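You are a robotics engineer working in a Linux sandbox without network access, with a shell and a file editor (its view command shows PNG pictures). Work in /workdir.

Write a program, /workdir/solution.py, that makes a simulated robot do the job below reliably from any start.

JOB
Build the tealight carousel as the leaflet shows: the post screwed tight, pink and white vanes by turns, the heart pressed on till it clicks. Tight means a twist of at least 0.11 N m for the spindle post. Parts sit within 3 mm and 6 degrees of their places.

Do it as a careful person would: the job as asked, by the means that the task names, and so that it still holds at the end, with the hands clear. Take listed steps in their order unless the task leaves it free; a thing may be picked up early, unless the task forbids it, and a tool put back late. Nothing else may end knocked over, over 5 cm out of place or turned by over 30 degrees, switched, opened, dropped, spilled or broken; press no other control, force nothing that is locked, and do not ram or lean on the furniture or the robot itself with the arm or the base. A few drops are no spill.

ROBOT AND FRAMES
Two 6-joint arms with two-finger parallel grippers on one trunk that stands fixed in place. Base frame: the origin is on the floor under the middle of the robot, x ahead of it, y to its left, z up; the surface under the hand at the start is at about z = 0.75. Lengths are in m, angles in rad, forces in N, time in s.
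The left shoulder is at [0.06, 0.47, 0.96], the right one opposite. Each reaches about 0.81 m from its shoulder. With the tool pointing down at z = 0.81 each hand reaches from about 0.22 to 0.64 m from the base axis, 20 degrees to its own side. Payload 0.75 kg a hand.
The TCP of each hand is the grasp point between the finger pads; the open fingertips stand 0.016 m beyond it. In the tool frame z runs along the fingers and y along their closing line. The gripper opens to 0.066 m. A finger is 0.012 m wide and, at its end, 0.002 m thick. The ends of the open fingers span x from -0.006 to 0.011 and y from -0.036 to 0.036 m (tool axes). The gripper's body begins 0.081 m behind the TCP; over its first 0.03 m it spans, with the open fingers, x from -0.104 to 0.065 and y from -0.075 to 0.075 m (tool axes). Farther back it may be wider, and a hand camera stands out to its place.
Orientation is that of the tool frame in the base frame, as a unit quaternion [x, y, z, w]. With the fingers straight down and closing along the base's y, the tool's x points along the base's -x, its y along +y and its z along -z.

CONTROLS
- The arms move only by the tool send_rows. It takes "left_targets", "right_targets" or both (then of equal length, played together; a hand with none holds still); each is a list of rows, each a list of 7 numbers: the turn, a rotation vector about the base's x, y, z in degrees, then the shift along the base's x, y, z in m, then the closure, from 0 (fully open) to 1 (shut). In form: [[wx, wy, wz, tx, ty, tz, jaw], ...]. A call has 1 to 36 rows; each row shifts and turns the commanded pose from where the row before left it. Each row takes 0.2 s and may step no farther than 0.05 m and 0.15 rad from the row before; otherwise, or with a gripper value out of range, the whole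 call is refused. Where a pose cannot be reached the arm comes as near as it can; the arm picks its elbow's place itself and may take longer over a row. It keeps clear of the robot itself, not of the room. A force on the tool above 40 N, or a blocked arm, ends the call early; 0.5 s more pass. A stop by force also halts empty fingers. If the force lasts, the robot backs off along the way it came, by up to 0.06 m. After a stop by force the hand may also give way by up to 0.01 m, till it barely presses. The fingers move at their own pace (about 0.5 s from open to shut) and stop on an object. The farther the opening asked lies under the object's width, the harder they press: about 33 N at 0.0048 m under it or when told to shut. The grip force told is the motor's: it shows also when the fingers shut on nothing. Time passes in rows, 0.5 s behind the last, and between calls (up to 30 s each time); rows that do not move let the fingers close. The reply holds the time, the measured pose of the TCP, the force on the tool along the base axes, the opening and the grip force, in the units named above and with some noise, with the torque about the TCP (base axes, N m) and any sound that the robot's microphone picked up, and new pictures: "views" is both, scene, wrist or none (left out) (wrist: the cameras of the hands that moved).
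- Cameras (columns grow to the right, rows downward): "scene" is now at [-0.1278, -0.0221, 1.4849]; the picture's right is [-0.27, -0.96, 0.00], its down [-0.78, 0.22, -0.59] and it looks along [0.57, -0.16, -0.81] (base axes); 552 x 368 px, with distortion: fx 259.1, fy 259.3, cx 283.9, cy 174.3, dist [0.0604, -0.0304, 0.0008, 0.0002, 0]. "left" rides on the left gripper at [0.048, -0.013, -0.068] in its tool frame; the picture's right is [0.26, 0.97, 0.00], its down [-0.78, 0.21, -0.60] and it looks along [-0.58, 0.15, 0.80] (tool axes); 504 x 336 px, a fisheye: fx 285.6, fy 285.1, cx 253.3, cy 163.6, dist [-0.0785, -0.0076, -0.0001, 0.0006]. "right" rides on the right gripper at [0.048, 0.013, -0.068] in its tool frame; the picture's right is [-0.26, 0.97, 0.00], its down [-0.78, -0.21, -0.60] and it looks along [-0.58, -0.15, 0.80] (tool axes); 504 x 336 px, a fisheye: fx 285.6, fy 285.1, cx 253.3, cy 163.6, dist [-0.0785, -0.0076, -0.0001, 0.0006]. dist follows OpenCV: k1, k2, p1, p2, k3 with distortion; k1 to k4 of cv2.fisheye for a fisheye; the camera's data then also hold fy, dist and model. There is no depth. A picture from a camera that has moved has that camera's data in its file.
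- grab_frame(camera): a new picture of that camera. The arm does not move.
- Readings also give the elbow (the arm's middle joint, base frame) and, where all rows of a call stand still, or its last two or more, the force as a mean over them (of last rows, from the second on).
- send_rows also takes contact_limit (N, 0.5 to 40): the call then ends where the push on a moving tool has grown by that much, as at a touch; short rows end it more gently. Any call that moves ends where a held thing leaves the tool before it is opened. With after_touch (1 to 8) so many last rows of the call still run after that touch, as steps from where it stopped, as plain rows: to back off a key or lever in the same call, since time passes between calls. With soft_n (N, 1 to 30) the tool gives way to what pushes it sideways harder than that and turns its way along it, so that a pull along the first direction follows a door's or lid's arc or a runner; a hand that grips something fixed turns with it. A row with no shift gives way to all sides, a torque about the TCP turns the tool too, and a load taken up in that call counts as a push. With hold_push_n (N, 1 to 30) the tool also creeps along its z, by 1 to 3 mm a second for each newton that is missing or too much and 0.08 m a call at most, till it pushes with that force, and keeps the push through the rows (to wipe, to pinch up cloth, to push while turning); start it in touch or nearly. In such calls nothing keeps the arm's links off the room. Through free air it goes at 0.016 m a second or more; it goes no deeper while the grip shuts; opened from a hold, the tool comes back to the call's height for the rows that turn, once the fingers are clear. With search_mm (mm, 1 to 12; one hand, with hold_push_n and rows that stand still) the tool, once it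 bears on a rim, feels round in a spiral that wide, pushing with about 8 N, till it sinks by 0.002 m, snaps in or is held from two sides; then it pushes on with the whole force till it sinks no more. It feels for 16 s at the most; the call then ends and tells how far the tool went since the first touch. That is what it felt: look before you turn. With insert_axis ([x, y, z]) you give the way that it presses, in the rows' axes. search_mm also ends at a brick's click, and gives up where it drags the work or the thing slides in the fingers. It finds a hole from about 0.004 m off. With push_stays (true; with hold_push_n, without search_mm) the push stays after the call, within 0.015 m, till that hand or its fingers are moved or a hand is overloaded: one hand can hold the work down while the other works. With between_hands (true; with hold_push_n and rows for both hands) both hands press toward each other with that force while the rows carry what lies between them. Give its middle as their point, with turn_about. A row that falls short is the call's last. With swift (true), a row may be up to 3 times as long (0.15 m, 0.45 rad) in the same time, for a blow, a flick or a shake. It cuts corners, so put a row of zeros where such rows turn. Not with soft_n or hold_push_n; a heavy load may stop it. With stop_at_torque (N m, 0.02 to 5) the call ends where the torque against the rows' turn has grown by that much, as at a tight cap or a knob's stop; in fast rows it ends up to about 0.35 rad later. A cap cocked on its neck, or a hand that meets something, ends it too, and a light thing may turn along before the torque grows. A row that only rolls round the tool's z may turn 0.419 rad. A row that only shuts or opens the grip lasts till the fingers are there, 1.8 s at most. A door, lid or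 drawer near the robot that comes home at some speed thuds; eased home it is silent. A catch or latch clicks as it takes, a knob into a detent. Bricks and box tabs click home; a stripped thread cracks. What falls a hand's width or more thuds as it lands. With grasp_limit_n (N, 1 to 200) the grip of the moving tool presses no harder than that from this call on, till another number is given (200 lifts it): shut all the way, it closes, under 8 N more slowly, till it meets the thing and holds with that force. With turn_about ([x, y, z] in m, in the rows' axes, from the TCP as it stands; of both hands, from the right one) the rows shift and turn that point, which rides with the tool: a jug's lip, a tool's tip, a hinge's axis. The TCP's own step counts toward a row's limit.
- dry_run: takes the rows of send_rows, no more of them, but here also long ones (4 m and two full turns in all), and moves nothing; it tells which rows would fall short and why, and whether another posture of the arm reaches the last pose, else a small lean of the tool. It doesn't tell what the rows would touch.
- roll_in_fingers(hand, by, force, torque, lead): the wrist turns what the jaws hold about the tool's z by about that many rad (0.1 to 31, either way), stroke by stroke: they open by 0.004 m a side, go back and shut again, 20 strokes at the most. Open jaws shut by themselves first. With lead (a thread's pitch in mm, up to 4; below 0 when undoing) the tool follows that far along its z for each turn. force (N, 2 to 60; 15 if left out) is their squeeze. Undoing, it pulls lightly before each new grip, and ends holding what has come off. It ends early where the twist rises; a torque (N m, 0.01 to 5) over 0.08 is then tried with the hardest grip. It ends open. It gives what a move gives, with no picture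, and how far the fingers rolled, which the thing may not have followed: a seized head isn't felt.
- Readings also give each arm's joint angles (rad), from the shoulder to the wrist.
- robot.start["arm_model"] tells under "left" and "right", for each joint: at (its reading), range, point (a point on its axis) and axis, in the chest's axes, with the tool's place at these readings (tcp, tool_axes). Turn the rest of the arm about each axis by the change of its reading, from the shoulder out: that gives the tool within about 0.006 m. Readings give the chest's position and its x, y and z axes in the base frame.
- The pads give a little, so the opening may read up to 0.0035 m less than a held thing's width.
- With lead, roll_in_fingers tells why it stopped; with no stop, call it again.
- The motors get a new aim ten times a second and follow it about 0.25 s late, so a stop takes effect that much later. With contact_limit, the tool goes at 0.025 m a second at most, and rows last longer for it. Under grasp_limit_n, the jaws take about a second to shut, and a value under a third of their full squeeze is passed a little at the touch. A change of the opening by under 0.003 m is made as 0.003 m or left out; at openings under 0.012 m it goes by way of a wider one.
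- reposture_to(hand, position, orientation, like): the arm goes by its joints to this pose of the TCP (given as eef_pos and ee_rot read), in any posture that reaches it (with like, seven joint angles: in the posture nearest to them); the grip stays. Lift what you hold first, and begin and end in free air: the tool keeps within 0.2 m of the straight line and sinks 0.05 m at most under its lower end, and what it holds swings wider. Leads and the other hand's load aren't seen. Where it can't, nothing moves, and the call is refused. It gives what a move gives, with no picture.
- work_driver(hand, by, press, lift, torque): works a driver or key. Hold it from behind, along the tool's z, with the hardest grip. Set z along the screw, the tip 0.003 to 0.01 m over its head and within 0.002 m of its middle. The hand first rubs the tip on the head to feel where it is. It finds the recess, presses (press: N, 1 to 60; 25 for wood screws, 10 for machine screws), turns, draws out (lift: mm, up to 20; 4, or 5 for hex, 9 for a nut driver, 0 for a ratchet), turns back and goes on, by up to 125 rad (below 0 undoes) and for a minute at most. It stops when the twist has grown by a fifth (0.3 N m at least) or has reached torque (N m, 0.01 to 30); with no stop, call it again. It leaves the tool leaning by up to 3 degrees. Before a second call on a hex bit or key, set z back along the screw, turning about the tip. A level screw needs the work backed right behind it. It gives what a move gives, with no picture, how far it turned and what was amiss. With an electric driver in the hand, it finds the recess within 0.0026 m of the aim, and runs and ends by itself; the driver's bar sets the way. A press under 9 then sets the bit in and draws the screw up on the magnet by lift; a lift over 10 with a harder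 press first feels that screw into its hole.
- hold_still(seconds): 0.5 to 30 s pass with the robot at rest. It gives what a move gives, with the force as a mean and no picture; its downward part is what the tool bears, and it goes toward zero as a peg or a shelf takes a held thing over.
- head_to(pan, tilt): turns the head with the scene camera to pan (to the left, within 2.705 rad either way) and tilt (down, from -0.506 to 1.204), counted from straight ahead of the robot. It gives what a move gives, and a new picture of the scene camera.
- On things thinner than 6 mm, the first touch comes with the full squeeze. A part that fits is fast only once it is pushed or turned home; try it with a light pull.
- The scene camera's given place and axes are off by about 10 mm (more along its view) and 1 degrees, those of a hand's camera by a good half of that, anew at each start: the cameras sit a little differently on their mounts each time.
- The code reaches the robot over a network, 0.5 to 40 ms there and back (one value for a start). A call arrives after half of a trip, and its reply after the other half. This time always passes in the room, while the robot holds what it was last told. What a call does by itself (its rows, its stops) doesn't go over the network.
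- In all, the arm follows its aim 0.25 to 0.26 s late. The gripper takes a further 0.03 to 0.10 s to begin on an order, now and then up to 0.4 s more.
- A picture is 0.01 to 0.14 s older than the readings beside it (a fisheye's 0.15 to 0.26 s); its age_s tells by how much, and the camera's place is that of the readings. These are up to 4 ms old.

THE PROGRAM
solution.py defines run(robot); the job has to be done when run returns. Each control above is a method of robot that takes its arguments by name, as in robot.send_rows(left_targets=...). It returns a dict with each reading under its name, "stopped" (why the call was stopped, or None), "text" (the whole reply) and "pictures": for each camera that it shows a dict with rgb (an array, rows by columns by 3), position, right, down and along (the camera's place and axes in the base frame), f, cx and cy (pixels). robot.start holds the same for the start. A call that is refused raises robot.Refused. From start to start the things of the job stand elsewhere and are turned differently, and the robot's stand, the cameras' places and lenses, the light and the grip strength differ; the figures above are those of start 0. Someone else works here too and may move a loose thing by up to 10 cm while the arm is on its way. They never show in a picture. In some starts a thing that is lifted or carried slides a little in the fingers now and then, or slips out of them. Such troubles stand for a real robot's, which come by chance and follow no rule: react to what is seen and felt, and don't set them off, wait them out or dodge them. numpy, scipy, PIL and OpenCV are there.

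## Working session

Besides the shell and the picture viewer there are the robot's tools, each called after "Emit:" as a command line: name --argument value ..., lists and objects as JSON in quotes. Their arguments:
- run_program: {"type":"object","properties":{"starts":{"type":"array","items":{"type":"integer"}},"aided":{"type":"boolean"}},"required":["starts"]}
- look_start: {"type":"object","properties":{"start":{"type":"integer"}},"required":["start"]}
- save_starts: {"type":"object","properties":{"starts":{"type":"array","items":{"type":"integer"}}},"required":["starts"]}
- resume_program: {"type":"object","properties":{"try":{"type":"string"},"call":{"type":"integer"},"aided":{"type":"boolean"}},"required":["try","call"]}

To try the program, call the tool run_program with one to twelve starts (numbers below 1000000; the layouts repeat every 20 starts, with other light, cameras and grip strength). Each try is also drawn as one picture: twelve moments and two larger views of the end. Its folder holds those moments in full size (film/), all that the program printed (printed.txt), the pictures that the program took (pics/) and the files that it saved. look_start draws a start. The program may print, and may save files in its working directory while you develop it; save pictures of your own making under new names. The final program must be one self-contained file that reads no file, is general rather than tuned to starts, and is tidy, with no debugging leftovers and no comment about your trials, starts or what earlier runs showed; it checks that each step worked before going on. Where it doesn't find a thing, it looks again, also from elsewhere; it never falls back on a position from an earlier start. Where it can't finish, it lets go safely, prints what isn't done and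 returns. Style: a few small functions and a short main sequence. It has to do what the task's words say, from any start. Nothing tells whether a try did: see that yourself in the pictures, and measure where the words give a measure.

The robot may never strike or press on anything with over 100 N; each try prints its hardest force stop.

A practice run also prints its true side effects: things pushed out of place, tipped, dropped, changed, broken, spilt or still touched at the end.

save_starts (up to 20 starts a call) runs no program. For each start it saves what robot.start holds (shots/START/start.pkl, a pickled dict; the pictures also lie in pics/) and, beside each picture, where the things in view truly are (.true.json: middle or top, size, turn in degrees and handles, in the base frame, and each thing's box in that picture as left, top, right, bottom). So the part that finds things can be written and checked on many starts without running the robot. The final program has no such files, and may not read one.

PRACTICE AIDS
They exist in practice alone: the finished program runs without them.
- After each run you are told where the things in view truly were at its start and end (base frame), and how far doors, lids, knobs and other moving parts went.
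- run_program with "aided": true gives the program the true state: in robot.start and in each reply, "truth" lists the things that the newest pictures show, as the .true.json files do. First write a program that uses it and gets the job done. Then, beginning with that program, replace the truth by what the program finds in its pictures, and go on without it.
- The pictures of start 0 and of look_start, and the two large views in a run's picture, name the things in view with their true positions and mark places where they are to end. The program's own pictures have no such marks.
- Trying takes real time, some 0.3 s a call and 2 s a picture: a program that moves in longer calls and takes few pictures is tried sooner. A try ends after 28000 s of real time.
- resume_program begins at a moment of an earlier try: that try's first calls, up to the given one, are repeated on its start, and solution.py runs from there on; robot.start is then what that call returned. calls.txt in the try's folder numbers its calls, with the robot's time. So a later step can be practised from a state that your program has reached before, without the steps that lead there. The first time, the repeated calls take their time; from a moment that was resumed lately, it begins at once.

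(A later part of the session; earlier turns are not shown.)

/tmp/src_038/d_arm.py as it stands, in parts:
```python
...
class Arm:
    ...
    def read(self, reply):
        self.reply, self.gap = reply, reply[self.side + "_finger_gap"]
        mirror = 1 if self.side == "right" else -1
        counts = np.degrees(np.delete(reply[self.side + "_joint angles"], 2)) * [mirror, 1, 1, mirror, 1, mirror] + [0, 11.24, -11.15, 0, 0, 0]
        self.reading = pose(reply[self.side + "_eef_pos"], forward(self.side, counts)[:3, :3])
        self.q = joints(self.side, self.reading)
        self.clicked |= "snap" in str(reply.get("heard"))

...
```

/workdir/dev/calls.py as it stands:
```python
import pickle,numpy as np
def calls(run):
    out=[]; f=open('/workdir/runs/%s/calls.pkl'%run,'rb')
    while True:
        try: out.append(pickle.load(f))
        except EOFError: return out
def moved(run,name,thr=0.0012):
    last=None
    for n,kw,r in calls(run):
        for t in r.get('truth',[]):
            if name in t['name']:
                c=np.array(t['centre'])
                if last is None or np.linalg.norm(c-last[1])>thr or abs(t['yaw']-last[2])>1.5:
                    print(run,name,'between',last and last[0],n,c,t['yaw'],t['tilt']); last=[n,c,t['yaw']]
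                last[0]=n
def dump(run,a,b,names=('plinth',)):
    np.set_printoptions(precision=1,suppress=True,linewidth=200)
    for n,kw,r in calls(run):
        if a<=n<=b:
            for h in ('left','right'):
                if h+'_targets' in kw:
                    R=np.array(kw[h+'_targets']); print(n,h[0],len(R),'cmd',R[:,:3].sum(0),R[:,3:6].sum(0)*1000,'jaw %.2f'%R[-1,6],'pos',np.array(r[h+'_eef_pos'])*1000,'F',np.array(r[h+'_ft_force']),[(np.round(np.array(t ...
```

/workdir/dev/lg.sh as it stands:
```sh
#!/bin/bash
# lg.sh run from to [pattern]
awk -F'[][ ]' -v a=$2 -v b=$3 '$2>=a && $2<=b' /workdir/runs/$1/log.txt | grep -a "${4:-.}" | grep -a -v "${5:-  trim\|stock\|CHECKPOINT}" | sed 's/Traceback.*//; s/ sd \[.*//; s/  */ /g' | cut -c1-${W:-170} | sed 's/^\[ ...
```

Emit:
run_program --starts '[66,67,68,69,70,71,72,73]' --aided true

```text
start 66: the program ran to its end; ended at 842 s after 427 calls; force stops 0; side effects: none; picture: runs/038_start66/film.png
truly, at the start (base frame, m): pink tealight middle [0.36, 0.165, 0.77], turned -49.0 degrees; pink tealight middle [0.33, 0.075, 0.77], turned 123.0 degrees; pink tealight middle [0.329, 0.008, 0.77], turned 30.0 degrees; pink tealight middle [0.359, -0.069, 0.77], turned 23.0 degrees; rotor hub middle [0.58, -0.301, 0.768], turned -13.0 degrees; pink vane middle [0.47, -0.103, 0.77], turned -172.0 degrees; white vane middle [0.402, 0.233, 0.77], turned 8.0 degrees; pink vane middle [0.551, 0.309, 0.77], turned 85.0 degrees; white vane middle [0.456, -0.197, 0.78], turned 0.0 degrees; pink vane middle [0.481, -0.291, 0.77], turned 86.0 degrees; white vane middle [0.468, 0.36, 0.77], turned -48.0 degrees; spindle post middle [0.58, 0.185, 0.828], turned -90.0 degrees; heart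 finial middle [0.623, 0.11, 0.767], turned 38.0 degrees; carousel kit board middle [0.47, 0.035, 0.764], turned -90.0 degrees; carousel plinth middle [0.49, 0.035, 0.775], turned -90.0 degrees
truly, at the end (base frame, m): pink tealight middle [0.528, 0.073, 0.786], turned -91.0 degrees; pink tealight middle [0.36, -0.079, 0.77], turned 57.0 degrees; pink tealight middle [0.451, 0.073, 0.786], turned 40.0 degrees; pink tealight middle [0.451, -0.004, 0.786], turned 36.0 degrees; rotor hub middle [0.58, -0.301, 0.768], turned -13.0 degrees; pink vane middle [0.47, -0.103, 0.77], turned -172.0 degrees; white vane middle [0.402, 0.233, 0.77], turned 8.0 degrees; pink vane middle [0.551, 0.309, 0.77], turned 85.0 degrees; white vane middle [0.456, -0.197, 0.78], turned 0.0 degrees; pink vane middle [0.481, -0.291, 0.77], turned 86.0 degrees; white vane middle [0.468, 0.36, 0.77], turned -48.0 degrees; spindle post middle [0.58, 0.185, 0.828], turned -90.0 degrees; heart finial middle [0.623, 0.11, 0.767], turned 38.0 degrees; carousel plinth middle [0.49, 0.035, 0.775], turned -90.0 degrees; carousel kit board middle [0.47, 0.035, 0.764], turned -90.0 degrees; carousel leaflet middle [0.775, 0.021, 0.883], turned -94.0 degrees
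Starting over with a tealight in its ring: it slipped out
Starting over with a tealight in its ring: the tealight or the plinth is not where it should be
gave up

start 67: the program ran to its end; ended at 3625 s after 1714 calls; force stops 0; side effects: none; picture: runs/038_start67/film.png
truly, at the start (base frame, m): pink tealight middle [0.418, 0.132, 0.77], turned -114.0 degrees; pink tealight middle [0.416, 0.004, 0.77], turned -76.0 degrees; pink tealight middle [0.394, -0.097, 0.77], turned 113.0 degrees; pink tealight middle [0.415, -0.176, 0.77], turned -60.0 degrees; rotor hub middle [0.64, -0.189, 0.768], turned -146.0 degrees; pink vane middle [0.506, -0.185, 0.78], turned 0.0 degrees; white vane middle [0.501, 0.108, 0.77], turned -173.0 degrees; pink vane middle [0.506, 0.217, 0.78], turned 0.0 degrees; white vane middle [0.506, -0.247, 0.78], turned 0.0 degrees; pink vane middle [0.546, -0.368, 0.764], turned -114.0 degrees; white vane middle [0.555, 0.342, 0.764], turned 117.0 degrees; spindle post middle [0.63, 0.135, 0.828], turned -90.0 degrees; heart finial middle [0.426, -0.264, 0.767], turned 114.0 degrees; carousel kit board middle [0.52, -0.015, 0.764], turned -90.0 degrees; carousel plinth middle [0.54, -0.015, 0.775], turned -90.0 degrees
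truly, at the end (base frame, m): pink tealight middle [0.578, 0.023, 0.786], turned -179.0 degrees; pink tealight middle [0.502, 0.023, 0.786], turned -78.0 degrees; pink tealight middle [0.502, -0.052, 0.786], turned 62.0 degrees; pink tealight middle [0.579, -0.053, 0.786], turned -160.0 degrees; rotor hub middle [0.541, -0.015, 0.887], turned -49.0 degrees; pink vane middle [0.56, 0.038, 0.897], turned 70.0 degrees; white vane middle [0.522, -0.069, 0.895], turned -109.0 degrees; pink vane middle [0.485, -0.026, 0.896], turned -169.0 degrees; white vane middle [0.597, -0.006, 0.897], turned 9.0 degrees; pink vane middle [0.578, -0.059, 0.895], turned -49.0 degrees; white vane middle [0.503, 0.028, 0.897], turned 131.0 degrees; spindle post middle [0.541, -0.015, 0.849], turned -113.0 degrees; heart finial middle [0.56, -0.118, 0.771], turned -41.0 degrees
Starting over with a tealight in its ring: the tealight is not where it should be
Starting over with a pink vane in the hub: it slipped out
Starting over with a pink vane in the hub: it slipped out
Starting over with the heart pressed on: it slipped out
Starting over with the heart pressed on: no grasp takes a heart to its place
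Starting over with the heart pressed on: a heart is missing
Starting over with the heart pressed on: no grasp takes a heart to its place
Starting over with the heart pressed on: no grasp takes a heart to its place
Starting over with the heart pressed on: no grasp takes a heart to its place
Starting over with the heart pressed on: no grasp takes a heart to its place
Starting over with the heart pressed on: no grasp takes a heart to its place
Starting over with the heart pressed on: no grasp takes a heart to its place
Starting over with the heart pressed on: no grasp takes a heart to its place
Starting over with the heart pressed on: no grasp takes a heart to its place
Starting over with the heart pressed on: no grasp takes a heart to its place
Starting over with the heart pressed on: no grasp takes a heart to its place
Starting over with the heart pressed on: no grasp takes a heart to its place
Starting over with the heart pressed on: the left arm finds no free way
Starting over with the heart pressed on: the left arm finds no free way
Starting over with the heart pressed on: no grasp takes a heart to its place
Not done: the heart pressed on

start 68: the program ran to its end; ended at 2523 s after 1203 calls; force stops 0; side effects: none; picture: runs/038_start68/film.png
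truly, at the start (base frame, m): pink tealight middle [0.411, 0.025, 0.77], turned -55.0 degrees; pink tealight middle [0.337, 0.002, 0.767], turned 177.0 degrees; pink tealight middle [0.334, -0.085, 0.766], turned -61.0 degrees; pink tealight middle [0.377, -0.198, 0.77], turned -168.0 degrees; rotor hub middle [0.695, -0.372, 0.767], turned -113.0 degrees; pink vane middle [0.506, -0.235, 0.78], turned 0.0 degrees; white vane middle [0.55, 0.126, 0.77], turned -35.0 degrees; pink vane middle [0.567, 0.192, 0.77], turned -172.0 degrees; white vane middle [0.581, -0.306, 0.766], turned -95.0 degrees; pink vane middle [0.458, -0.389, 0.766], turned -161.0 degrees; white vane middle [0.565, 0.299, 0.763], turned 32.0 degrees; spindle post middle [0.63, 0.085, 0.828], turned -90.0 degrees; heart finial middle [0.563, -0.187, 0.767], turned 84.0 degrees; carousel kit board middle [0.52, -0.065, 0.764], turned -90.0 degrees; carousel plinth middle [0.54, -0.065, 0.775], turned -90.0 degrees
truly, at the end (base frame, m): pink tealight middle [0.502, -0.027, 0.786], turned -46.0 degrees; pink tealight middle [0.578, -0.103, 0.786], turned 118.0 degrees; pink tealight middle [0.502, -0.103, 0.786], turned -141.0 degrees; pink tealight middle [0.578, -0.028, 0.786], turned -25.0 degrees; rotor hub middle [0.696, -0.372, 0.767], turned -113.0 degrees; pink vane middle [0.506, -0.235, 0.78], turned 0.0 degrees; white vane middle [0.55, 0.126, 0.77], turned -35.0 degrees; pink vane middle [0.567, 0.192, 0.77], turned -172.0 degrees; white vane middle [0.581, -0.306, 0.766], turned -95.0 degrees; pink vane middle [0.458, -0.389, 0.766], turned -161.0 degrees; white vane middle [0.565, 0.299, 0.763], turned 32.0 degrees; spindle post middle [0.63, 0.085, 0.828], turned -90.0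 degrees; heart finial middle [0.563, -0.187, 0.767], turned 84.0 degrees; carousel plinth middle [0.54, -0.065, 0.775], turned -90.0 degrees; carousel kit board middle [0.52, -0.065, 0.764], turned -90.0 degrees; carousel leaflet middle [0.819, -0.08, 0.883], turned -90.0 degrees
Starting over with a tealight in its ring: the right arm was stopped in row 8 (right hand): the held thing left the tool; the commanded pose is now the measured one
Starting over with a tealight in its ring: the left hand finds no place to look from
Starting over with a tealight in its ring: the tealight is not where it should be
Starting over with a tealight in its ring: the tealight is not where it should be
Starting over with a tealight in its ring: the tealight is not where it should be
Starting over with a tealight in its ring: the tealight is not where it should be
Starting over with a tealight in its ring: the tealight is not where it should be
Starting over with a tealight in its ring: the tealight is not where it should be
Starting over with a tealight in its ring: the tealight or the plinth is not where it should be
Starting over with a tealight in its ring: the tealight is not where it should be
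Starting over with a tealight in its ring: the tealight is not where it should be
Starting over with a tealight in its ring: the tealight is not where it should be
Starting over with a tealight in its ring: it slipped out
Starting over with a tealight in its ring: a tealight is missing
gave up

start 69: the program ran to its end; ended at 1691 s after 744 calls; force stops 0; side effects: none; picture: runs/038_start69/film.png
truly, at the start (base frame, m): pink tealight middle [0.368, 0.193, 0.77], turned -169.0 degrees; pink tealight middle [0.35, 0.13, 0.77], turned -90.0 degrees; pink tealight middle [0.338, 0.013, 0.77], turned 79.0 degrees; pink tealight middle [0.317, -0.067, 0.77], turned -89.0 degrees; rotor hub middle [0.544, -0.065, 0.768], turned -9.0 degrees; pink vane middle [0.456, -0.085, 0.78], turned 0.0 degrees; white vane middle [0.456, 0.255, 0.78], turned 0.0 degrees; pink vane middle [0.454, 0.333, 0.766], turned -43.0 degrees; white vane middle [0.456, -0.147, 0.78], turned 0.0 degrees; pink vane middle [0.404, -0.219, 0.775], turned -34.0 degrees; white vane middle [0.482, 0.48, 0.761], turned -32.0 degrees; spindle post middle [0.58, 0.235, 0.828], turned -90.0 degrees; heart finial middle [0.599, -0.249, 0.767], turned 25.0 degrees; carousel kit board middle [0.47, 0.085, 0.764], turned -90.0 degrees; carousel plinth middle [0.49, 0.085, 0.775], turned -90.0 degrees
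truly, at the end (base frame, m): pink tealight middle [0.452, 0.048, 0.786], turned 171.0 degrees; pink tealight middle [0.528, 0.123, 0.786], turned -72.0 degrees; pink tealight middle [0.452, 0.124, 0.786], turned 90.0 degrees; pink tealight middle [0.528, 0.047, 0.786], turned -64.0 degrees; rotor hub middle [0.49, 0.085, 0.887], turned 34.0 degrees; pink vane middle [0.456, -0.085, 0.78], turned 0.0 degrees; white vane middle [0.456, 0.255, 0.78], turned 0.0 degrees; pink vane middle [0.454, 0.333, 0.766], turned -43.0 degrees; white vane middle [0.456, -0.147, 0.78], turned 0.0 degrees; pink vane middle [0.403, -0.219, 0.775], turned -34.0 degrees; white vane middle [0.482, 0.48, 0.761], turned -32.0 degrees; spindle post middle [0.49, 0.085, 0.849], turned -104.0 degrees; heart finial middle [0.6, -0.249, 0.767], turned 25.0 degrees; carousel plinth middle [0.49, 0.085, 0.775], turned -90.0 degrees; carousel leaflet middle [0.78, 0.019, 0.883], turned -86.0 degrees; carousel kit board middle [0.47, 0.085, 0.764], turned -90.0 degrees
Starting over with a tealight in its ring: the tealight is not where it should be
Starting over with the hub on the spindle: the right hand finds no place to look from
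Starting over with the hub on the spindle: it slipped out
Starting over with the hub on the spindle: a hub is missing
gave up

start 70: the program ran to its end; ended at 2930 s after 1280 calls; force stops 0; side effects: none; picture: runs/038_start70/film.png
truly, at the start (base frame, m): pink tealight middle [0.349, 0.154, 0.77], turned -52.0 degrees; pink tealight middle [0.35, 0.08, 0.77], turned -90.0 degrees; pink tealight middle [0.356, -0.038, 0.77], turned -54.0 degrees; pink tealight middle [0.321, -0.147, 0.77], turned 171.0 degrees; rotor hub middle [0.576, -0.125, 0.768], turned -57.0 degrees; pink vane middle [0.456, -0.135, 0.78], turned 0.0 degrees; white vane middle [0.456, 0.205, 0.78], turned 0.0 degrees; pink vane middle [0.456, 0.267, 0.78], turned 0.0 degrees; white vane middle [0.446, -0.287, 0.77], turned -114.0 degrees; pink vane middle [0.549, -0.321, 0.77], turned 162.0 degrees; white vane middle [0.508, 0.35, 0.77], turned 74.0 degrees; spindle post middle [0.58, 0.185, 0.828], turned -90.0 degrees; heart finial middle [0.622, -0.197, 0.767], turned -69.0 degrees; carousel plinth middle [0.49, 0.035, 0.775], turned -90.0 degrees; carousel kit board middle [0.47, 0.035, 0.764], turned -90.0 degrees
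truly, at the end (base frame, m): pink tealight middle [0.452, -0.003, 0.786], turned 5.0 degrees; pink tealight middle [0.452, 0.073, 0.786], turned -79.0 degrees; pink tealight middle [0.528, 0.074, 0.786], turned -27.0 degrees; pink tealight middle [0.528, -0.003, 0.786], turned -157.0 degrees; rotor hub middle [0.491, 0.035, 0.887], turned 14.0 degrees; pink vane middle [0.451, 0.076, 0.895], turned 134.0 degrees; white vane middle [0.456, 0.205, 0.78], turned 0.0 degrees; pink vane middle [0.474, -0.02, 0.896], turned -106.0 degrees; white vane middle [0.446, -0.287, 0.77], turned -114.0 degrees; pink vane middle [0.465, -0.076, 0.771], turned -146.0 degrees; white vane middle [0.508, 0.35, 0.77], turned 74.0 degrees; spindle post middle [0.491, 0.035, 0.849], turned -84.0 degrees; heart finial middle [0.621, -0.197, 0.767], turned -69.0 degrees
Starting over with a pink vane in the hub: it slipped out
Starting over with a pink vane in the hub: it slipped out
Starting over with a pink vane in the hub: it slipped out
Starting over with a pink vane in the hub: it slipped out
Starting over with a pink vane in the hub: it slipped out
Starting over with a pink vane in the hub: no grasp takes a pink vane to its place
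Starting over with a pink vane in the hub: no grasp takes a pink vane to its place
Starting over with a pink vane in the hub: no grasp takes a pink vane to its place
Starting over with a pink vane in the hub: no grasp takes a pink vane to its place
Starting over with a pink vane in the hub: no grasp takes a pink vane to its place
Starting over with a pink vane in the hub: the left arm finds no free way
Starting over with a pink vane in the hub: the left arm finds no free way
Starting over with a pink vane in the hub: no grasp takes a pink vane to its place
Starting over with a pink vane in the hub: no grasp takes a pink vane to its place
Starting over with a pink vane in the hub: no grasp takes a pink vane to its place
Starting over with a pink vane in the hub: the left arm finds no free way
Starting over with a pink vane in the hub: the left arm finds no free way
Starting over with a pink vane in the hub: no grasp takes a pink vane to its place
Starting over with a pink vane in the hub: no grasp takes a pink vane to its place
Starting over with a pink vane in the hub: no grasp takes a pink vane to its place
Not done: a pink vane in the hub; a white vane in the hub; a white vane in the hub; a white vane in the hub; the heart pressed on

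start 71: the program ran to its end; ended at 1029 s after 526 calls; force stops 0; side effects: none; picture: runs/038_start71/film.png
truly, at the start (base frame, m): pink tealight middle [0.287, 0.051, 0.767], turned 155.0 degrees; pink tealight middle [0.35, 0.03, 0.77], turned -90.0 degrees; pink tealight middle [0.313, -0.038, 0.77], turned 101.0 degrees; pink tealight middle [0.334, -0.222, 0.77], turned 84.0 degrees; rotor hub middle [0.552, -0.179, 0.768], turned -40.0 degrees; pink vane middle [0.427, -0.131, 0.77], turned 19.0 degrees; white vane middle [0.465, 0.125, 0.77], turned -149.0 degrees; pink vane middle [0.456, 0.217, 0.78], turned 0.0 degrees; white vane middle [0.421, -0.266, 0.778], turned -26.0 degrees; pink vane middle [0.395, -0.359, 0.77], turned 42.0 degrees; white vane middle [0.4, 0.306, 0.77], turned 179.0 degrees; spindle post middle [0.58, 0.135, 0.828], turned -90.0 degrees; heart finial middle [0.528, -0.287, 0.767], turned 28.0 degrees; carousel plinth middle [0.49, -0.015, 0.775], turned -90.0 degrees; carousel kit board middle [0.47, -0.015, 0.764], turned -90.0 degrees
truly, at the end (base frame, m): pink tealight middle [0.528, -0.052, 0.786], turned 69.0 degrees; pink tealight middle [0.452, -0.053, 0.786], turned -101.0 degrees; pink tealight middle [0.452, 0.023, 0.786], turned 122.0 degrees; pink tealight middle [0.528, 0.023, 0.786], turned -2.0 degrees; rotor hub middle [0.552, -0.179, 0.768], turned -40.0 degrees; pink vane middle [0.427, -0.131, 0.77], turned 19.0 degrees; white vane middle [0.459, 0.146, 0.771], turned -176.0 degrees; pink vane middle [0.456, 0.217, 0.78], turned 0.0 degrees; white vane middle [0.421, -0.266, 0.778], turned -25.0 degrees; pink vane middle [0.395, -0.359, 0.77], turned 42.0 degrees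; white vane middle [0.4, 0.306, 0.77], turned 179.0 degrees; spindle post middle [0.472, 0.123, 0.771], turned -87.0 degrees; heart finial middle [0.528, -0.287, 0.767], turned 28.0 degrees; carousel plinth middle [0.49, -0.015, 0.775], turned -90.0 degrees; carousel kit board middle [0.47, -0.015, 0.764], turned -90.0 degrees; carousel leaflet middle [0.781, -0.06, 0.883], turned -90.0 degrees
Starting over with the post on its stud: it slipped out
Starting over with the post on its stud: it slipped out
Starting over with the post on its stud: a post is missing
gave up

start 72: the program ran to its end; ended at 4030 s after 1828 calls; force stops 0; side effects: none; picture: runs/038_start72/film.png
truly, at the start (base frame, m): pink tealight middle [0.336, 0.075, 0.77], turned 42.0 degrees; pink tealight middle [0.319, -0.02, 0.77], turned 57.0 degrees; pink tealight middle [0.294, -0.163, 0.769], turned 141.0 degrees; pink tealight middle [0.361, -0.254, 0.77], turned -69.0 degrees; rotor hub middle [0.552, -0.22, 0.768], turned 172.0 degrees; pink vane middle [0.456, -0.235, 0.78], turned 0.0 degrees; white vane middle [0.479, 0.078, 0.77], turned -81.0 degrees; pink vane middle [0.456, 0.167, 0.78], turned 0.0 degrees; white vane middle [0.502, -0.298, 0.77], turned -4.0 degrees; pink vane middle [0.444, -0.438, 0.764], turned -17.0 degrees; white vane middle [0.467, 0.257, 0.77], turned 66.0 degrees; spindle post middle [0.58, 0.085, 0.828], turned -90.0 degrees; heart finial middle [0.349, -0.35, 0.767], turned 167.0 degrees; carousel plinth middle [0.49, -0.065, 0.775], turned -90.0 degrees; carousel kit board middle [0.47, -0.065, 0.764], turned -90.0 degrees; carousel leaflet middle [0.761, -0.062, 0.883], turned -92.0 degrees
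truly, at the end (base frame, m): pink tealight middle [0.528, -0.027, 0.786], turned 25.0 degrees; pink tealight middle [0.452, -0.026, 0.786], turned 30.0 degrees; pink tealight middle [0.528, -0.103, 0.786], turned 76.0 degrees; pink tealight middle [0.451, -0.102, 0.786], turned 87.0 degrees; rotor hub middle [0.49, -0.065, 0.887], turned 38.0 degrees; pink vane middle [0.498, -0.122, 0.895], turned -82.0 degrees; white vane middle [0.446, -0.1, 0.896], turned -142.0 degrees; pink vane middle [0.535, -0.03, 0.896], turned 38.0 degrees; white vane middle [0.483, -0.009, 0.897], turned 98.0 degrees; pink vane middle [0.438, -0.044, 0.897], turned 158.0 degrees; white vane middle [0.543, -0.087, 0.895], turned -22.0 degrees; spindle post middle [0.49, -0.065, 0.849], turned -128.0 degrees; heart finial middle [0.563, -0.051, 0.784], turned -84.0 degrees
Starting over with a tealight in its ring: the tealight is not where it should be
Starting over with a tealight in its ring: it slipped out
Starting over with a tealight in its ring: it slipped out
Starting over with a white vane in the hub: it slipped out
Starting over with a white vane in the hub: it slipped out
Starting over with a white vane in the hub: it slipped out
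Starting over with a white vane in the hub: it slipped out
Starting over with a white vane in the hub: it slipped out
Starting over with the heart pressed on: it slipped out
Starting over with the heart pressed on: no grasp takes a heart to its place
Starting over with the heart pressed on: no grasp takes a heart to its place
Starting over with the heart pressed on: no grasp takes a heart to its place
Starting over with the heart pressed on: no grasp takes a heart to its place
Starting over with the heart pressed on: no grasp takes a heart to its place
Starting over with the heart pressed on: no grasp takes a heart to its place
Starting over with the heart pressed on: no grasp takes a heart to its place
Starting over with the heart pressed on: no grasp takes a heart to its place
Starting over with the heart pressed on: no grasp takes a heart to its place
Starting over with the heart pressed on: no grasp takes a heart to its place
Starting over with the heart pressed on: no grasp takes a heart to its place
Not done: the heart pressed on

start 73: the program ran to its end; ended at 3465 s after 1605 calls; force stops 0; side effects: none; picture: runs/038_start73/film.png
truly, at the start (base frame, m): pink tealight middle [0.34, 0.119, 0.767], turned -4.0 degrees; pink tealight middle [0.376, 0.036, 0.77], turned -68.0 degrees; pink tealight middle [0.334, -0.059, 0.766], turned -124.0 degrees; pink tealight middle [0.337, -0.198, 0.767], turned 155.0 degrees; rotor hub middle [0.598, -0.374, 0.768], turned -53.0 degrees; pink vane middle [0.506, -0.185, 0.78], turned 0.0 degrees; white vane middle [0.493, 0.129, 0.766], turned 4.0 degrees; pink vane middle [0.409, 0.197, 0.77], turned -164.0 degrees; white vane middle [0.409, -0.225, 0.77], turned 105.0 degrees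; pink vane middle [0.417, -0.332, 0.77], turned 115.0 degrees; white vane middle [0.561, 0.259, 0.77], turned -91.0 degrees; spindle post middle [0.63, 0.135, 0.828], turned -90.0 degrees; heart finial middle [0.577, -0.28, 0.767], turned -13.0 degrees; carousel kit board middle [0.52, -0.015, 0.764], turned -90.0 degrees; carousel plinth middle [0.54, -0.015, 0.775], turned -90.0 degrees
truly, at the end (base frame, m): pink tealight middle [0.578, -0.052, 0.786], turned -83.0 degrees; pink tealight middle [0.501, -0.051, 0.786], turned -72.0 degrees; pink tealight middle [0.503, 0.024, 0.786], turned -80.0 degrees; pink tealight middle [0.579, 0.023, 0.786], turned 153.0 degrees; rotor hub middle [0.541, -0.014, 0.887], turned -173.0 degrees; pink vane middle [0.413, 0.304, 0.766], turned -160.0 degrees; white vane middle [0.645, -0.22, 0.77], turned -50.0 degrees; pink vane middle [0.576, -0.059, 0.896], turned -53.0 degrees; white vane middle [0.409, -0.225, 0.77], turned 105.0 degrees; pink vane middle [0.563, 0.039, 0.895], turned 67.0 degrees; white vane middle [0.562, 0.259, 0.77], turned -90.0 degrees; spindle post middle [0.54, -0.014, 0.849], turned -114.0 degrees; heart finial middle [0.578, -0.28, 0.767], turned -13.0 degrees
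Starting over with room round the plinth: it slipped out
Starting over with a pink vane in the hub: it slipped out
Starting over with a pink vane in the hub: it slipped out
Starting over with a pink vane in the hub: it slipped out
Starting over with a pink vane in the hub: it slipped out
Starting over with a pink vane in the hub: it slipped out
Starting over with a pink vane in the hub: it slipped out
Starting over with a pink vane in the hub: no vane is in reach to turn the rotor by
Starting over with a pink vane in the hub: no vane is in reach to turn the rotor by
Starting over with a pink vane in the hub: no vane is in reach to turn the rotor by
Starting over with a pink vane in the hub: no vane is in reach to turn the rotor by
Starting over with a pink vane in the hub: no vane is in reach to turn the rotor by
Starting over with a pink vane in the hub: no vane is in reach to turn the rotor by
Starting over with a pink vane in the hub: no vane is in reach to turn the rotor by
Starting over with a pink vane in the hub: no vane is in reach to turn the rotor by
Starting over with a pink vane in the hub: no vane is in reach to turn the rotor by
Starting over with a pink vane in the hub: no vane is in reach to turn the rotor by
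Starting over with a pink vane in the hub: no vane is in reach to turn the rotor by
Starting over with a pink vane in the hub: no vane is in reach to turn the rotor by
Starting over with a pink vane in the hub: no vane is in reach to turn the rotor by
Not done: a pink vane in the hub; a white vane in the hub; a white vane in the hub; a white vane in the hub; the heart pressed on
```

```bash
cd /workdir
W=190 dev/lg.sh 038_start68 28 230 . "trim\|CHECK\| reg \|relax" | head -90
```

```text
41 fit 001 plinth sup 0.82 n 11065 [ 0.06 -0.01 0.03] [ 0. -0. 0.]
41 stock 0 14 [('post', [90.0, 151.0], np.float32(0.8)), ('hub', [155.0, -308.0], np.float32(0.74)), ('heart', [23.0, -122.0], np.float32(0.84)), ('pink vane', [27.0, 257.0], np.f
41 STEP a tealight in its ring
41 plan tealight right True 25 gap 0.049 roll 0 [-202.5 -19.19 -3.72] 0 [-38.12 -38.21 16. ] 0
44 fit 002 tealight sup 1.00 n 50 [-0.23 -0.75 -0.71] [-1.1 -0.7 -0.2]
47 fit 003 tealight sup 1.00 n 50 [-0.71 -0.68 1.97] [1.7 0.3 0.5]
47 fit 004 tealight sup 0.83 n 100 [ 0.24 1.08 -1.64] [-1. 0.6 -0.2]
51 gripped tealight right 0.0367 0.038 12.7 [ 0.22 0.27 0.1 -1.41 -3.65 2.1 ]
53 fit 005 tealight sup 0.96 n 66 [-0.26 0.22 1.09] [-0.1 -0.3 -0. ]
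57 fit 006 plinth sup 0.83 n 1254 [ 0.11 -0.09 0.1 ] [-0. -0. -0.1]
57 fit 007 tealight sup 0.76 n 101 [ 0.81 -0.19 -0.29] [-2.9 -2.2 0.3]
57 miss [ 2.02 -0.22 3.9 -2.78 -2.22 0.34]
62 fit 008 plinth sup 0.83 n 1237 [ 0.11 0.16 -0.01] [-0. -0. -0.1]
62 fit 009 tealight sup 0.89 n 104 [0.12 0.03 0.07] [-0.2 -0. 0. ]
62 miss [ 0.05 -0.55 -0.75 -0.33 0.22 0.12]
68 fit 010 plinth sup 0.82 n 1381 [0.02 0.14 0.01] [-0. -0. -0.]
68 fit 011 tealight sup 0.60 n 132 [-0.38 -0.73 -8.45] [ 0.3 -0.4 0.1]
68 miss [-0.33 -0.87 -0.1 -0.03 -0.22 0. ]
68 DONE tealight [-38.51 -39.05 15.9 ] [([0.411, 0.025, 0.77], -55.0, 0), ([0.337, 0.002, 0.767], 177.0, 19), ([0.501, -0.103, 0.786], -141.0, 0), ([0.377, -0.198, 0.77], -168.0,
68 STEP a tealight in its ring
68 plan tealight right True 10 gap 0.049 roll 0 [-128.92 90.38 -0.24] 0 [-37.82 38.49 16.08] 0
72 fit 012 tealight sup 1.00 n 50 [ 0.92 -2.69 3.22] [0.2 0.9 0. ]
75 fit 013 tealight sup 1.00 n 50 [-2.58 0.43 -0.81] [-0.8 -0.8 -0. ]
75 fit 014 tealight sup 0.78 n 100 [ 0.93 1.35 -1.41] [ 1.5 1.7 -0.2]
82 gripped tealight right 0.0365 0.038 12.5 [-0.3 0.74 0.03 2.01 -0.81 0.88]
84 fit 015 tealight sup 1.00 n 58 [0. 0.06 0.99] [-0.4 -0.4 -0. ]
88 fit 016 plinth sup 0.75 n 1162 [-0.06 -0.53 0.12] [ 0. -0. -0.1]
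88 fit 017 tealight sup 0.81 n 94 [ 0.87 0.23 -1.01] [-1. -0.7 -0. ]
88 miss [ 1.27 1.33 4.86 -0.85 -0.82 -0.1 ]
93 fit 018 plinth sup 0.76 n 1106 [-0.2 -0.17 0.14] [ 0. -0. 0.]
93 fit 019 tealight sup 0.78 n 95 [ 0.21 -0.13 0.26] [-0.3 -0.7 -0. ]
93 miss [ 0.04 0.18 0.57 -0.2 -0.78 0.06]
96 fit 020 plinth sup 0.77 n 1319 [-0.08 0.08 0.08] [ 0. -0. -0.1]
96 fit 021 tealight sup 0.71 n 132 [-0.39 0.19 -8.47] [ 0.6 0. -0.1]
96 miss [-0.36 0.37 0.6 0.42 -0.74 -0. ]
96 DONE tealight [-38.54 38.55 16.6 ] [([0.502, -0.027, 0.786], -46.0, 0), ([0.337, 0.002, 0.767], 177.0, 19), ([0.501, -0.103, 0.786], -141.0, 0), ([0.377, -0.198, 0.77], -168.0
96 STEP a tealight in its ring
96 plan tealight right True 22 gap 0.049 roll 0 [-163.1 -133.12 -0.2 ] 0 [ 37.94 -38.75 16.53] 0
100 fit 022 tealight sup 1.00 n 50 [-1.95 1.36 1.26] [-1. 0.5 -0.1]
103 fit 023 tealight sup 1.00 n 50 [ 0.93 -2.5 0.12] [2.5 0.4 0. ]
103 fit 024 tealight sup 0.71 n 100 [ 0.91 1.4 -1.78] [ 0.2 -1.3 -0.2]
109 gripped tealight right 0.0367 0.038 12.9 [-0.87 1.89 1.38 -0.95 0.77 -5.87]
111 fit 025 tealight sup 0.94 n 63 [0.04 0.17 0.72] [-1.4 0.6 -0. ]
112 STOPPED stopped in row 8 (right hand): the held thing left the tool; the commanded pose is now the measured one
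113 TROUBLE the right arm was stopped in row 8 (right hand): the held thing left the tool; the commanded pose is now the measured one ^^^^^^^^^^^^^^^^^^^^^^^^^^^^^^^^^^^^^^^ | Fi
152 fit 026 plinth sup 0.79 n 8811 [-0.2 0.35 0.1 ] [ 0. -0. 0.1]
152 stock 0 14 [('post', [90.0, 150.0], np.float32(0.75)), ('hub', [155.0, -307.0], np.float32(0.65)), ('heart', [22.0, -122.0], np.float32(0.8)), ('pink vane', [28.0, 256.0], np
152 STEP a tealight in its ring
152 plan tealight right True 31 gap 0.049 roll 0 [-198.81 67.77 -2.49] 0 [ 37.83 -38.32 16.64] 0
155 fit 027 tealight sup 1.00 n 50 [-2.91 -0.22 1.46] [-0.6 -0.5 -0.1]
158 fit 028 tealight sup 1.00 n 50 [ 3.2 -1.37 -0.87] [0.7 0.9 0.2]
158 fit 029 tealight sup 0.83 n 100 [-0.51 1.09 -1.33] [ 1.1 -0.4 0.2]
165 gripped tealight right 0.0365 0.038 12.6 [-0.39 -0.27 0.4 5.4 -3.33 4.99]
167 fit 030 tealight sup 0.97 n 58 [-0.54 0.05 1.22] [-0.4 0.6 -0.1]
169 TROUBLE the left hand finds no place to look from 
172 fit 031 tealight sup 0.98 n 59 [-0.71 -0.02 -0.02] [-0. 0.7 0. ]
174 fit 032 tealight sup 1.00 n 58 [-0.07 -0.06 -0.13] [-0.3 -0.2 0. ]
178 laying [0.09 0.08 1.27 0.44 0.8 7.06] [ 3. 1.6 -0.9]
184 fit 033 tealight sup 0.83 n 100 [ 0.23 0.39 -1.07] [ 2.4 -0.5 -0.4]
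220 fit 034 plinth sup 0.82 n 5681 [ 0.26 -0.16 0.02] [-0. 0. 0.1]
220 stock 0 13 [('post', [90.0, 150.0], np.float32(0.83)), ('hub', [156.0, -307.0], np.float32(0.7)), ('heart', [23.0, -122.0], np.float32(0.71)), ('pink vane', [28.0, 257.0], np
```

```bash
cd /workdir && python -c "
exec(open('dev/calls.py').read())
dump('038_start68',109,116,('tealight',))
" | cut -c1-260; W=150 dev/lg.sh 038_start68 230 1203 "plan\|fit.*tealight\|TROUBLE\|DROP\|MISS\|laying\|DONE" | head -100
```

```text
109 r 1 cmd [0. 0. 0.] [0. 0. 0.] jaw 1.00 pos [ 375.5 -199.   784.5] F [0.2 0.5 0.8] [([502, -27, 786], 0), ([337, 2, 767], 19), ([501, -103, 786], 0), ([377, -198, 771], 0)]
110 r 10 cmd [-0.1  0.1 -0.5] [ 0.5 -0.9 50. ] jaw 1.00 pos [ 375.6 -200.2  834.2] F [ 3.4  1.9 -0.7] [([502, -27, 786], 0), ([337, 2, 767], 19), ([501, -103, 786], 0), ([377, -198, 820], 0)]
111 r 1 cmd [0. 0. 0.] [0. 0. 0.] jaw 1.00 pos [ 375.6 -200.3  834.2] F [ 2.7  2.3 -2. ] [([502, -27, 786], 0), ([337, 2, 767], 19), ([501, -103, 786], 0), ([377, -198, 820], 0)]
112 r 14 cmd [ -1.   -2.5 -61.1] [202.5  97.3  14.4] jaw 1.00 pos [ 550.6 -115.4  867.6] F [-0.4 -1.   0.7] [([502, -27, 786], 0), ([337, 2, 767], 19), ([501, -103, 786], 0), ([469, -174, 770], 158)]
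114 r 1 cmd [0. 0. 0.] [0. 0. 0.] jaw 1.00 pos [ 550.6 -115.4  868. ] F [0.2 0.6 0.1] [([502, -27, 786], 0), ([337, 2, 767], 19), ([501, -103, 786], 0), ([469, -174, 770], 158)]
115 r 16 cmd [ -9.4  22.1 -40.9] [-231.7 -336.1  127. ] jaw 1.00 pos [ 321.6 -449.1 1008.9] F [ 1.4 -0.1  0.9] [([502, -27, 786], 0), ([337, 2, 767], 19), ([501, -103, 786], 0), ([469, -174, 770], 158)]
116 l 1 cmd [0. 0. 0.] [0. 0. 0.] jaw 0.00 pos [ 322.5  451.4 1009.2] F [ 0.5 -0.3  0.3] [([502, -27, 786], 0), ([337, 2, 767], 19), ([501, -103, 786], 0), ([469, -174, 770], 158)]
260 plan tealight right True 31 gap 0.049 roll 0 [-129.49 -160.05 0.08] 1 [ 38.15 -38.42 16.64] 0
263 fit 035 tealight sup 1.00 n 50 [-1.63 0.64 3.15] [-1.6 -2.2 0.1]
266 fit 036 tealight sup 1.00 n 50 [ 2.65 -1.8 -1.45] [1.4 1.8 0.1]
266 fit 037 tealight sup 0.73 n 100 [-0.64 1.41 -1.19] [ 1.3 -1.3 -0.2]
273 fit 038 tealight sup 0.94 n 64 [-0.42 0.11 1.12] [-1.1 0.8 0. ]
277 fit 040 tealight sup 0.86 n 108 [ 0.16 -0.03 -0.6 ] [-0.7 0.3 0. ]
282 fit 042 tealight sup 0.85 n 110 [-0. 0.25 -0.03] [-0.3 -0.4 0. ]
285 fit 044 tealight sup 0.77 n 132 [-0.07 0.26 -8.73] [ 0.6 1.3 -0.5]
285 DONE tealight [ 38.2 -37.62 16.34] [([0.502, -0.027, 0.786], -46.0, 0), ([0.578, -0.103, 0.786], 118.0, 0), ([0.501, -0.103, 0.786], -
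285 plan tealight right True 67 gap 0.049 roll 0 [ -70.81 -106.89 6.71] 20 [38.17 38.63 16.68] 0
289 fit 045 tealight sup 1.00 n 50 [-0.23 0.38 -0.18] [1.2 1.4 0.6]
292 fit 046 tealight sup 0.38 n 50 [0.03 0.39 0.16] [ 0.1 -1.5 -0.6]
292 TROUBLE the tealight is not where it should be 
330 plan tealight right True 59 gap 0.049 roll 0 [ -70.76 -106.66 5.97] 18 [38. 38.37 16.75] 0
333 fit 048 tealight sup 1.00 n 50 [-0.2 -0.36 0.72] [ 0.4 -1.4 -0.4]
336 fit 049 tealight sup 0.46 n 50 [-0.03 0.47 0.1 ] [0.8 1.2 0.5]
336 TROUBLE the tealight is not where it should be 
376 plan tealight right True 71 gap 0.049 roll 0 [ -71.03 -106.69 6.74] 20 [38.01 38.42 16.57] 0
379 fit 051 tealight sup 1.00 n 50 [-0.28 0.31 -0.25] [1.1 2.3 1. ]
382 fit 052 tealight sup 0.37 n 50 [-0.22 0.31 0.04] [ 0.6 -1.8 -0.7]
382 TROUBLE the tealight is not where it should be 
422 plan tealight right True 67 gap 0.049 roll 0 [ -70.97 -106.52 7. ] 15 [38.16 38.18 16.61] 0
425 fit 054 tealight sup 1.00 n 50 [-0.5 0.74 -0.59] [1.7 2.2 1. ]
428 fit 055 tealight sup 0.99 n 50 [-0.81 -0.93 0.86] [-0.4 -2.6 -1. ]
428 fit 056 tealight sup 0.89 n 100 [ 1.26 0.14 -0.71] [-0.8 0.3 0.3]
437 fit 057 tealight sup 0.00 n 55 [0. 0. 0.] [0. 0. 0.]
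437 TROUBLE the tealight is not where it should be 
440 fit 058 tealight sup 0.08 n 60 [ 0.94 -2.29 2.76] [-0.5 -3.1 -1.2]
442 fit 059 tealight sup 0.74 n 58 [-1.94 2.89 1.09] [-6.3 -3.4 0. ]
447 laying [ 2.01 2.37 6.74 13.44 -3.23 0.71] [-3.7 -1.1 9.1]
453 fit 060 tealight sup 0.91 n 100 [ 1.15 -0.76 0.11] [1.2 0.9 1. ]
491 plan tealight right True 23 gap 0.049 roll 0 [-126.25 -119.67 6.61] -1 [38.09 38.42 16.59] 0
494 fit 062 tealight sup 1.00 n 50 [ 0.87 -0.6 -1.16] [-1. -3.7 -0.1]
497 fit 063 tealight sup 0.82 n 50 [-1.48 1.13 1.3 ] [ 1.5 1.9 -0. ]
497 fit 064 tealight sup 0.92 n 100 [ 0.03 -0.48 0.37] [-0.2 0.2 0. ]
505 fit 065 tealight sup 0.26 n 62 [0.25 0.84 1.27] [-0.4 0.7 -0. ]
505 TROUBLE the tealight is not where it should be 
508 fit 066 tealight sup 0.53 n 62 [0.13 0.77 1.57] [ 0. 1.1 -0. ]
510 fit 067 tealight sup 0.91 n 62 [-0.31 -0.29 -0.41] [-1. 0. 0.]
515 laying [ 2.71 1. 2.45 9.4 -12.11 -0.86] [ 1.5 -0.6 11. ]
521 fit 068 tealight sup 0.84 n 100 [ 1.14 -0.97 4.09] [14.6 18.6 0.7]
597 plan tealight right True 67 gap 0.049 roll 0 [-125.92 -280.09 5.78] 16 [38.07 37.99 16.66] 0
600 fit 070 tealight sup 1.00 n 50 [-1.38 1.8 -0.5 ] [ 3.7 1.9 -0.8]
603 fit 071 tealight sup 1.00 n 50 [ 0.78 -1.71 1.4 ] [-2.2 -1.1 0.3]
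603 fit 072 tealight sup 0.94 n 100 [ 0.23 -0.06 -0.24] [-0.3 -0. -0.1]
609 fit 073 tealight sup 0.21 n 62 [ 0.55 -0.94 1. ] [-0.2 -0.1 0. ]
609 TROUBLE the tealight is not where it should be 
612 fit 074 tealight sup 0.01 n 56 [-0.81 1.87 -0.71] [-3.2 -1.1 0.6]
614 fit 075 tealight sup 0.92 n 62 [-1.05 0.64 0.25] [-0.9 -1.8 -0. ]
619 laying [ 1.13 0.62 0.85 5.2 -10.05 -13.68] [ 5.1 0.2 11.8]
625 fit 076 tealight sup 0.96 n 100 [ 1.01 -0.58 6.18] [-1.1 -0.2 -0.8]
665 plan tealight right True 39 gap 0.049 roll 0 [-127.78 -279.67 6.64] -2 [38.08 38.08 16.71] 0
668 fit 078 tealight sup 0.98 n 50 [ 0.67 -0.28 -0.4 ] [ 1.4 -3. 0.4]
671 fit 079 tealight sup 0.96 n 50 [-0.68 0.28 0.63] [-0.6 2.2 -0. ]
671 fit 080 tealight sup 0.95 n 100 [-0.01 -0.1 0.07] [ 0.2 -0.7 0.2]
678 fit 081 tealight sup 0.72 n 63 [-0.4 0.25 0.72] [ 1.1 -0.5 0. ]
682 fit 083 tealight sup 0.00 n 98 [ 0. 0.13 -0.26] [-0.2 -0. 0. ]
684 fit 085 tealight sup 0.26 n 96 [ 0.14 0.07 -0.12] [-0.3 -0.7 0. ]
686 fit 087 tealight sup 0.26 n 96 [-0.03 0.06 -0.03] [-0.2 -0.6 0. ]
686 TROUBLE the tealight or the plinth is not where it should be 
689 fit 088 tealight sup 0.05 n 63 [-0.04 0.04 -0.04] [-0. -0. 0.]
691 fit 089 tealight sup 0.53 n 63 [ 0.11 0.09 -0.12] [ 0.3 0.1 -0. ]
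696 laying [ 0.93 2.48 3.81 9.01 -4.72 -1.26] [-0.9 1.8 10.1]
702 fit 090 tealight sup 0.84 n 100 [-1.79 0.61 2.88] [ -7.4 -19.3 -1. ]
740 plan tealight right True 43 gap 0.049 roll 0 [-130.67 -197.25 6.05] -5 [37.99 38.66 16.63] 0
743 fit 092 tealight sup 0.96 n 50 [-0.08 -0. 0.76] [1.7 0.3 0.5]
746 fit 093 tealight sup 1.00 n 50 [-0.01 0.63 -0.37] [ 0. 0.2 -0. ]
746 fit 094 tealight sup 1.00 n 100 [ 0.06 -0.11 -0.04] [ 0.1 -0.1 -0.1]
754 fit 095 tealight sup 0.05 n 66 [ 0.04 0.02 -0.03] [-0. 0. -0.]
754 TROUBLE the tealight is not where it should be 
757 fit 096 tealight sup 0.08 n 61 [-0.57 -0.36 0.43] [ 0.3 -0.3 0.1]
759 fit 097 tealight sup 0.41 n 62 [0.76 0.17 1.12] [0.3 0.6 0. ]
764 laying [ 3.56 2.06 7.26 6.07 -13.55 -1.39] [-2.2 1.8 5. ]
770 fit 098 tealight sup 0.96 n 99 [-0.08 0.58 0.05] [-13.6 16.5 -1.2]
810 plan tealight right True 11 gap 0.049 roll 0 [ 114.34 -237.85 6.53] -13 [38.16 38.07 16.67] 0
813 fit 100 tealight sup 1.00 n 50 [-1.15 1.04 1.42] [-0. 1.2 -0.4]
816 fit 101 tealight sup 0.92 n 50 [ 0.7 -0.65 -0.36] [-0.7 -0.1 0.2]
816 fit 102 tealight sup 0.93 n 100 [ 0.09 0.06 -0.39] [ 0.4 -0.6 -0.1]
825 fit 103 tealight sup 0.00 n 66 [0. 0. 0.] [0. 0. 0.]
825 TROUBLE the tealight is not where it should be 
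828 fit 104 tealight sup 0.00 n 66 [0. 0. 0.] [0. 0. 0.]
830 fit 105 tealight sup 0.62 n 63 [0.6 0.38 0.25] [-1.4 1.2 -0. ]
835 laying [ 2.49 2.42 4.8 4.48 -10.82 5.54] [-1.9 -0.6 10.1]
841 fit 106 tealight sup 0.88 n 99 [-0.69 -0.66 1.31] [-17.4 11.3 -0.1]
881 plan tealight right True 15 gap 0.049 roll 0 [-127.28 -279.4 6.08] -21 [38.17 37.76 16.69] 0
884 fit 108 tealight sup 1.00 n 50 [-0.39 0.47 0.22] [ 1.5 -0.6 0.1]
887 fit 109 tealight sup 0.90 n 50 [-0.08 0.58 -0.22] [ 0.2 0.9 -0.3]
887 fit 110 tealight sup 0.96 n 100 [-0.19 -0.23 0.5 ] [-0.1 0.2 0. ]
894 fit 111 tealight sup 0.11 n 55 [-2.32 -2.32 -2.25] [ 5.2 -0.5 -0.6]
894 TROUBLE the tealight is not where it should be 
897 fit 112 tealight sup 0.00 n 57 [0. 0. 0.] [0. 0. 0.]
899 fit 113 tealight sup 0.64 n 58 [0.47 0.84 0.73] [-1.2 1.4 -0. ]
904 laying [ 1.3 0.95 2.24 12.37 -14.99 5.77] [1.2 2.2 8.2]
910 fit 114 tealight sup 0.87 n 100 [-0.05 -0.37 4.58] [-1.9 -0. -6. ]
948 plan tealight right True 23 gap 0.049 roll 0 [-128.74 -279.66 6.31] -2 [38.16 38.36 16.68] 0
951 fit 116 tealight sup 1.00 n 50 [0.28 0.3 1.68] [ 0.3 -0.7 -0.2]
954 fit 117 tealight sup 0.98 n 50 [-0.33 -0.42 -0.78] [ 1.1 -0.2 0. ]
954 fit 118 tealight sup 0.97 n 100 [ 0.3 0.46 -0.37] [ 0. 0.3 -0. ]
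962 fit 119 tealight sup 0.34 n 65 [-0.01 0.42 0.43] [-0.3 0.2 -0. ]
966 DROPPED tealight phase 2 [ 34.97 41.67 103.8 ] gap 0.0
```

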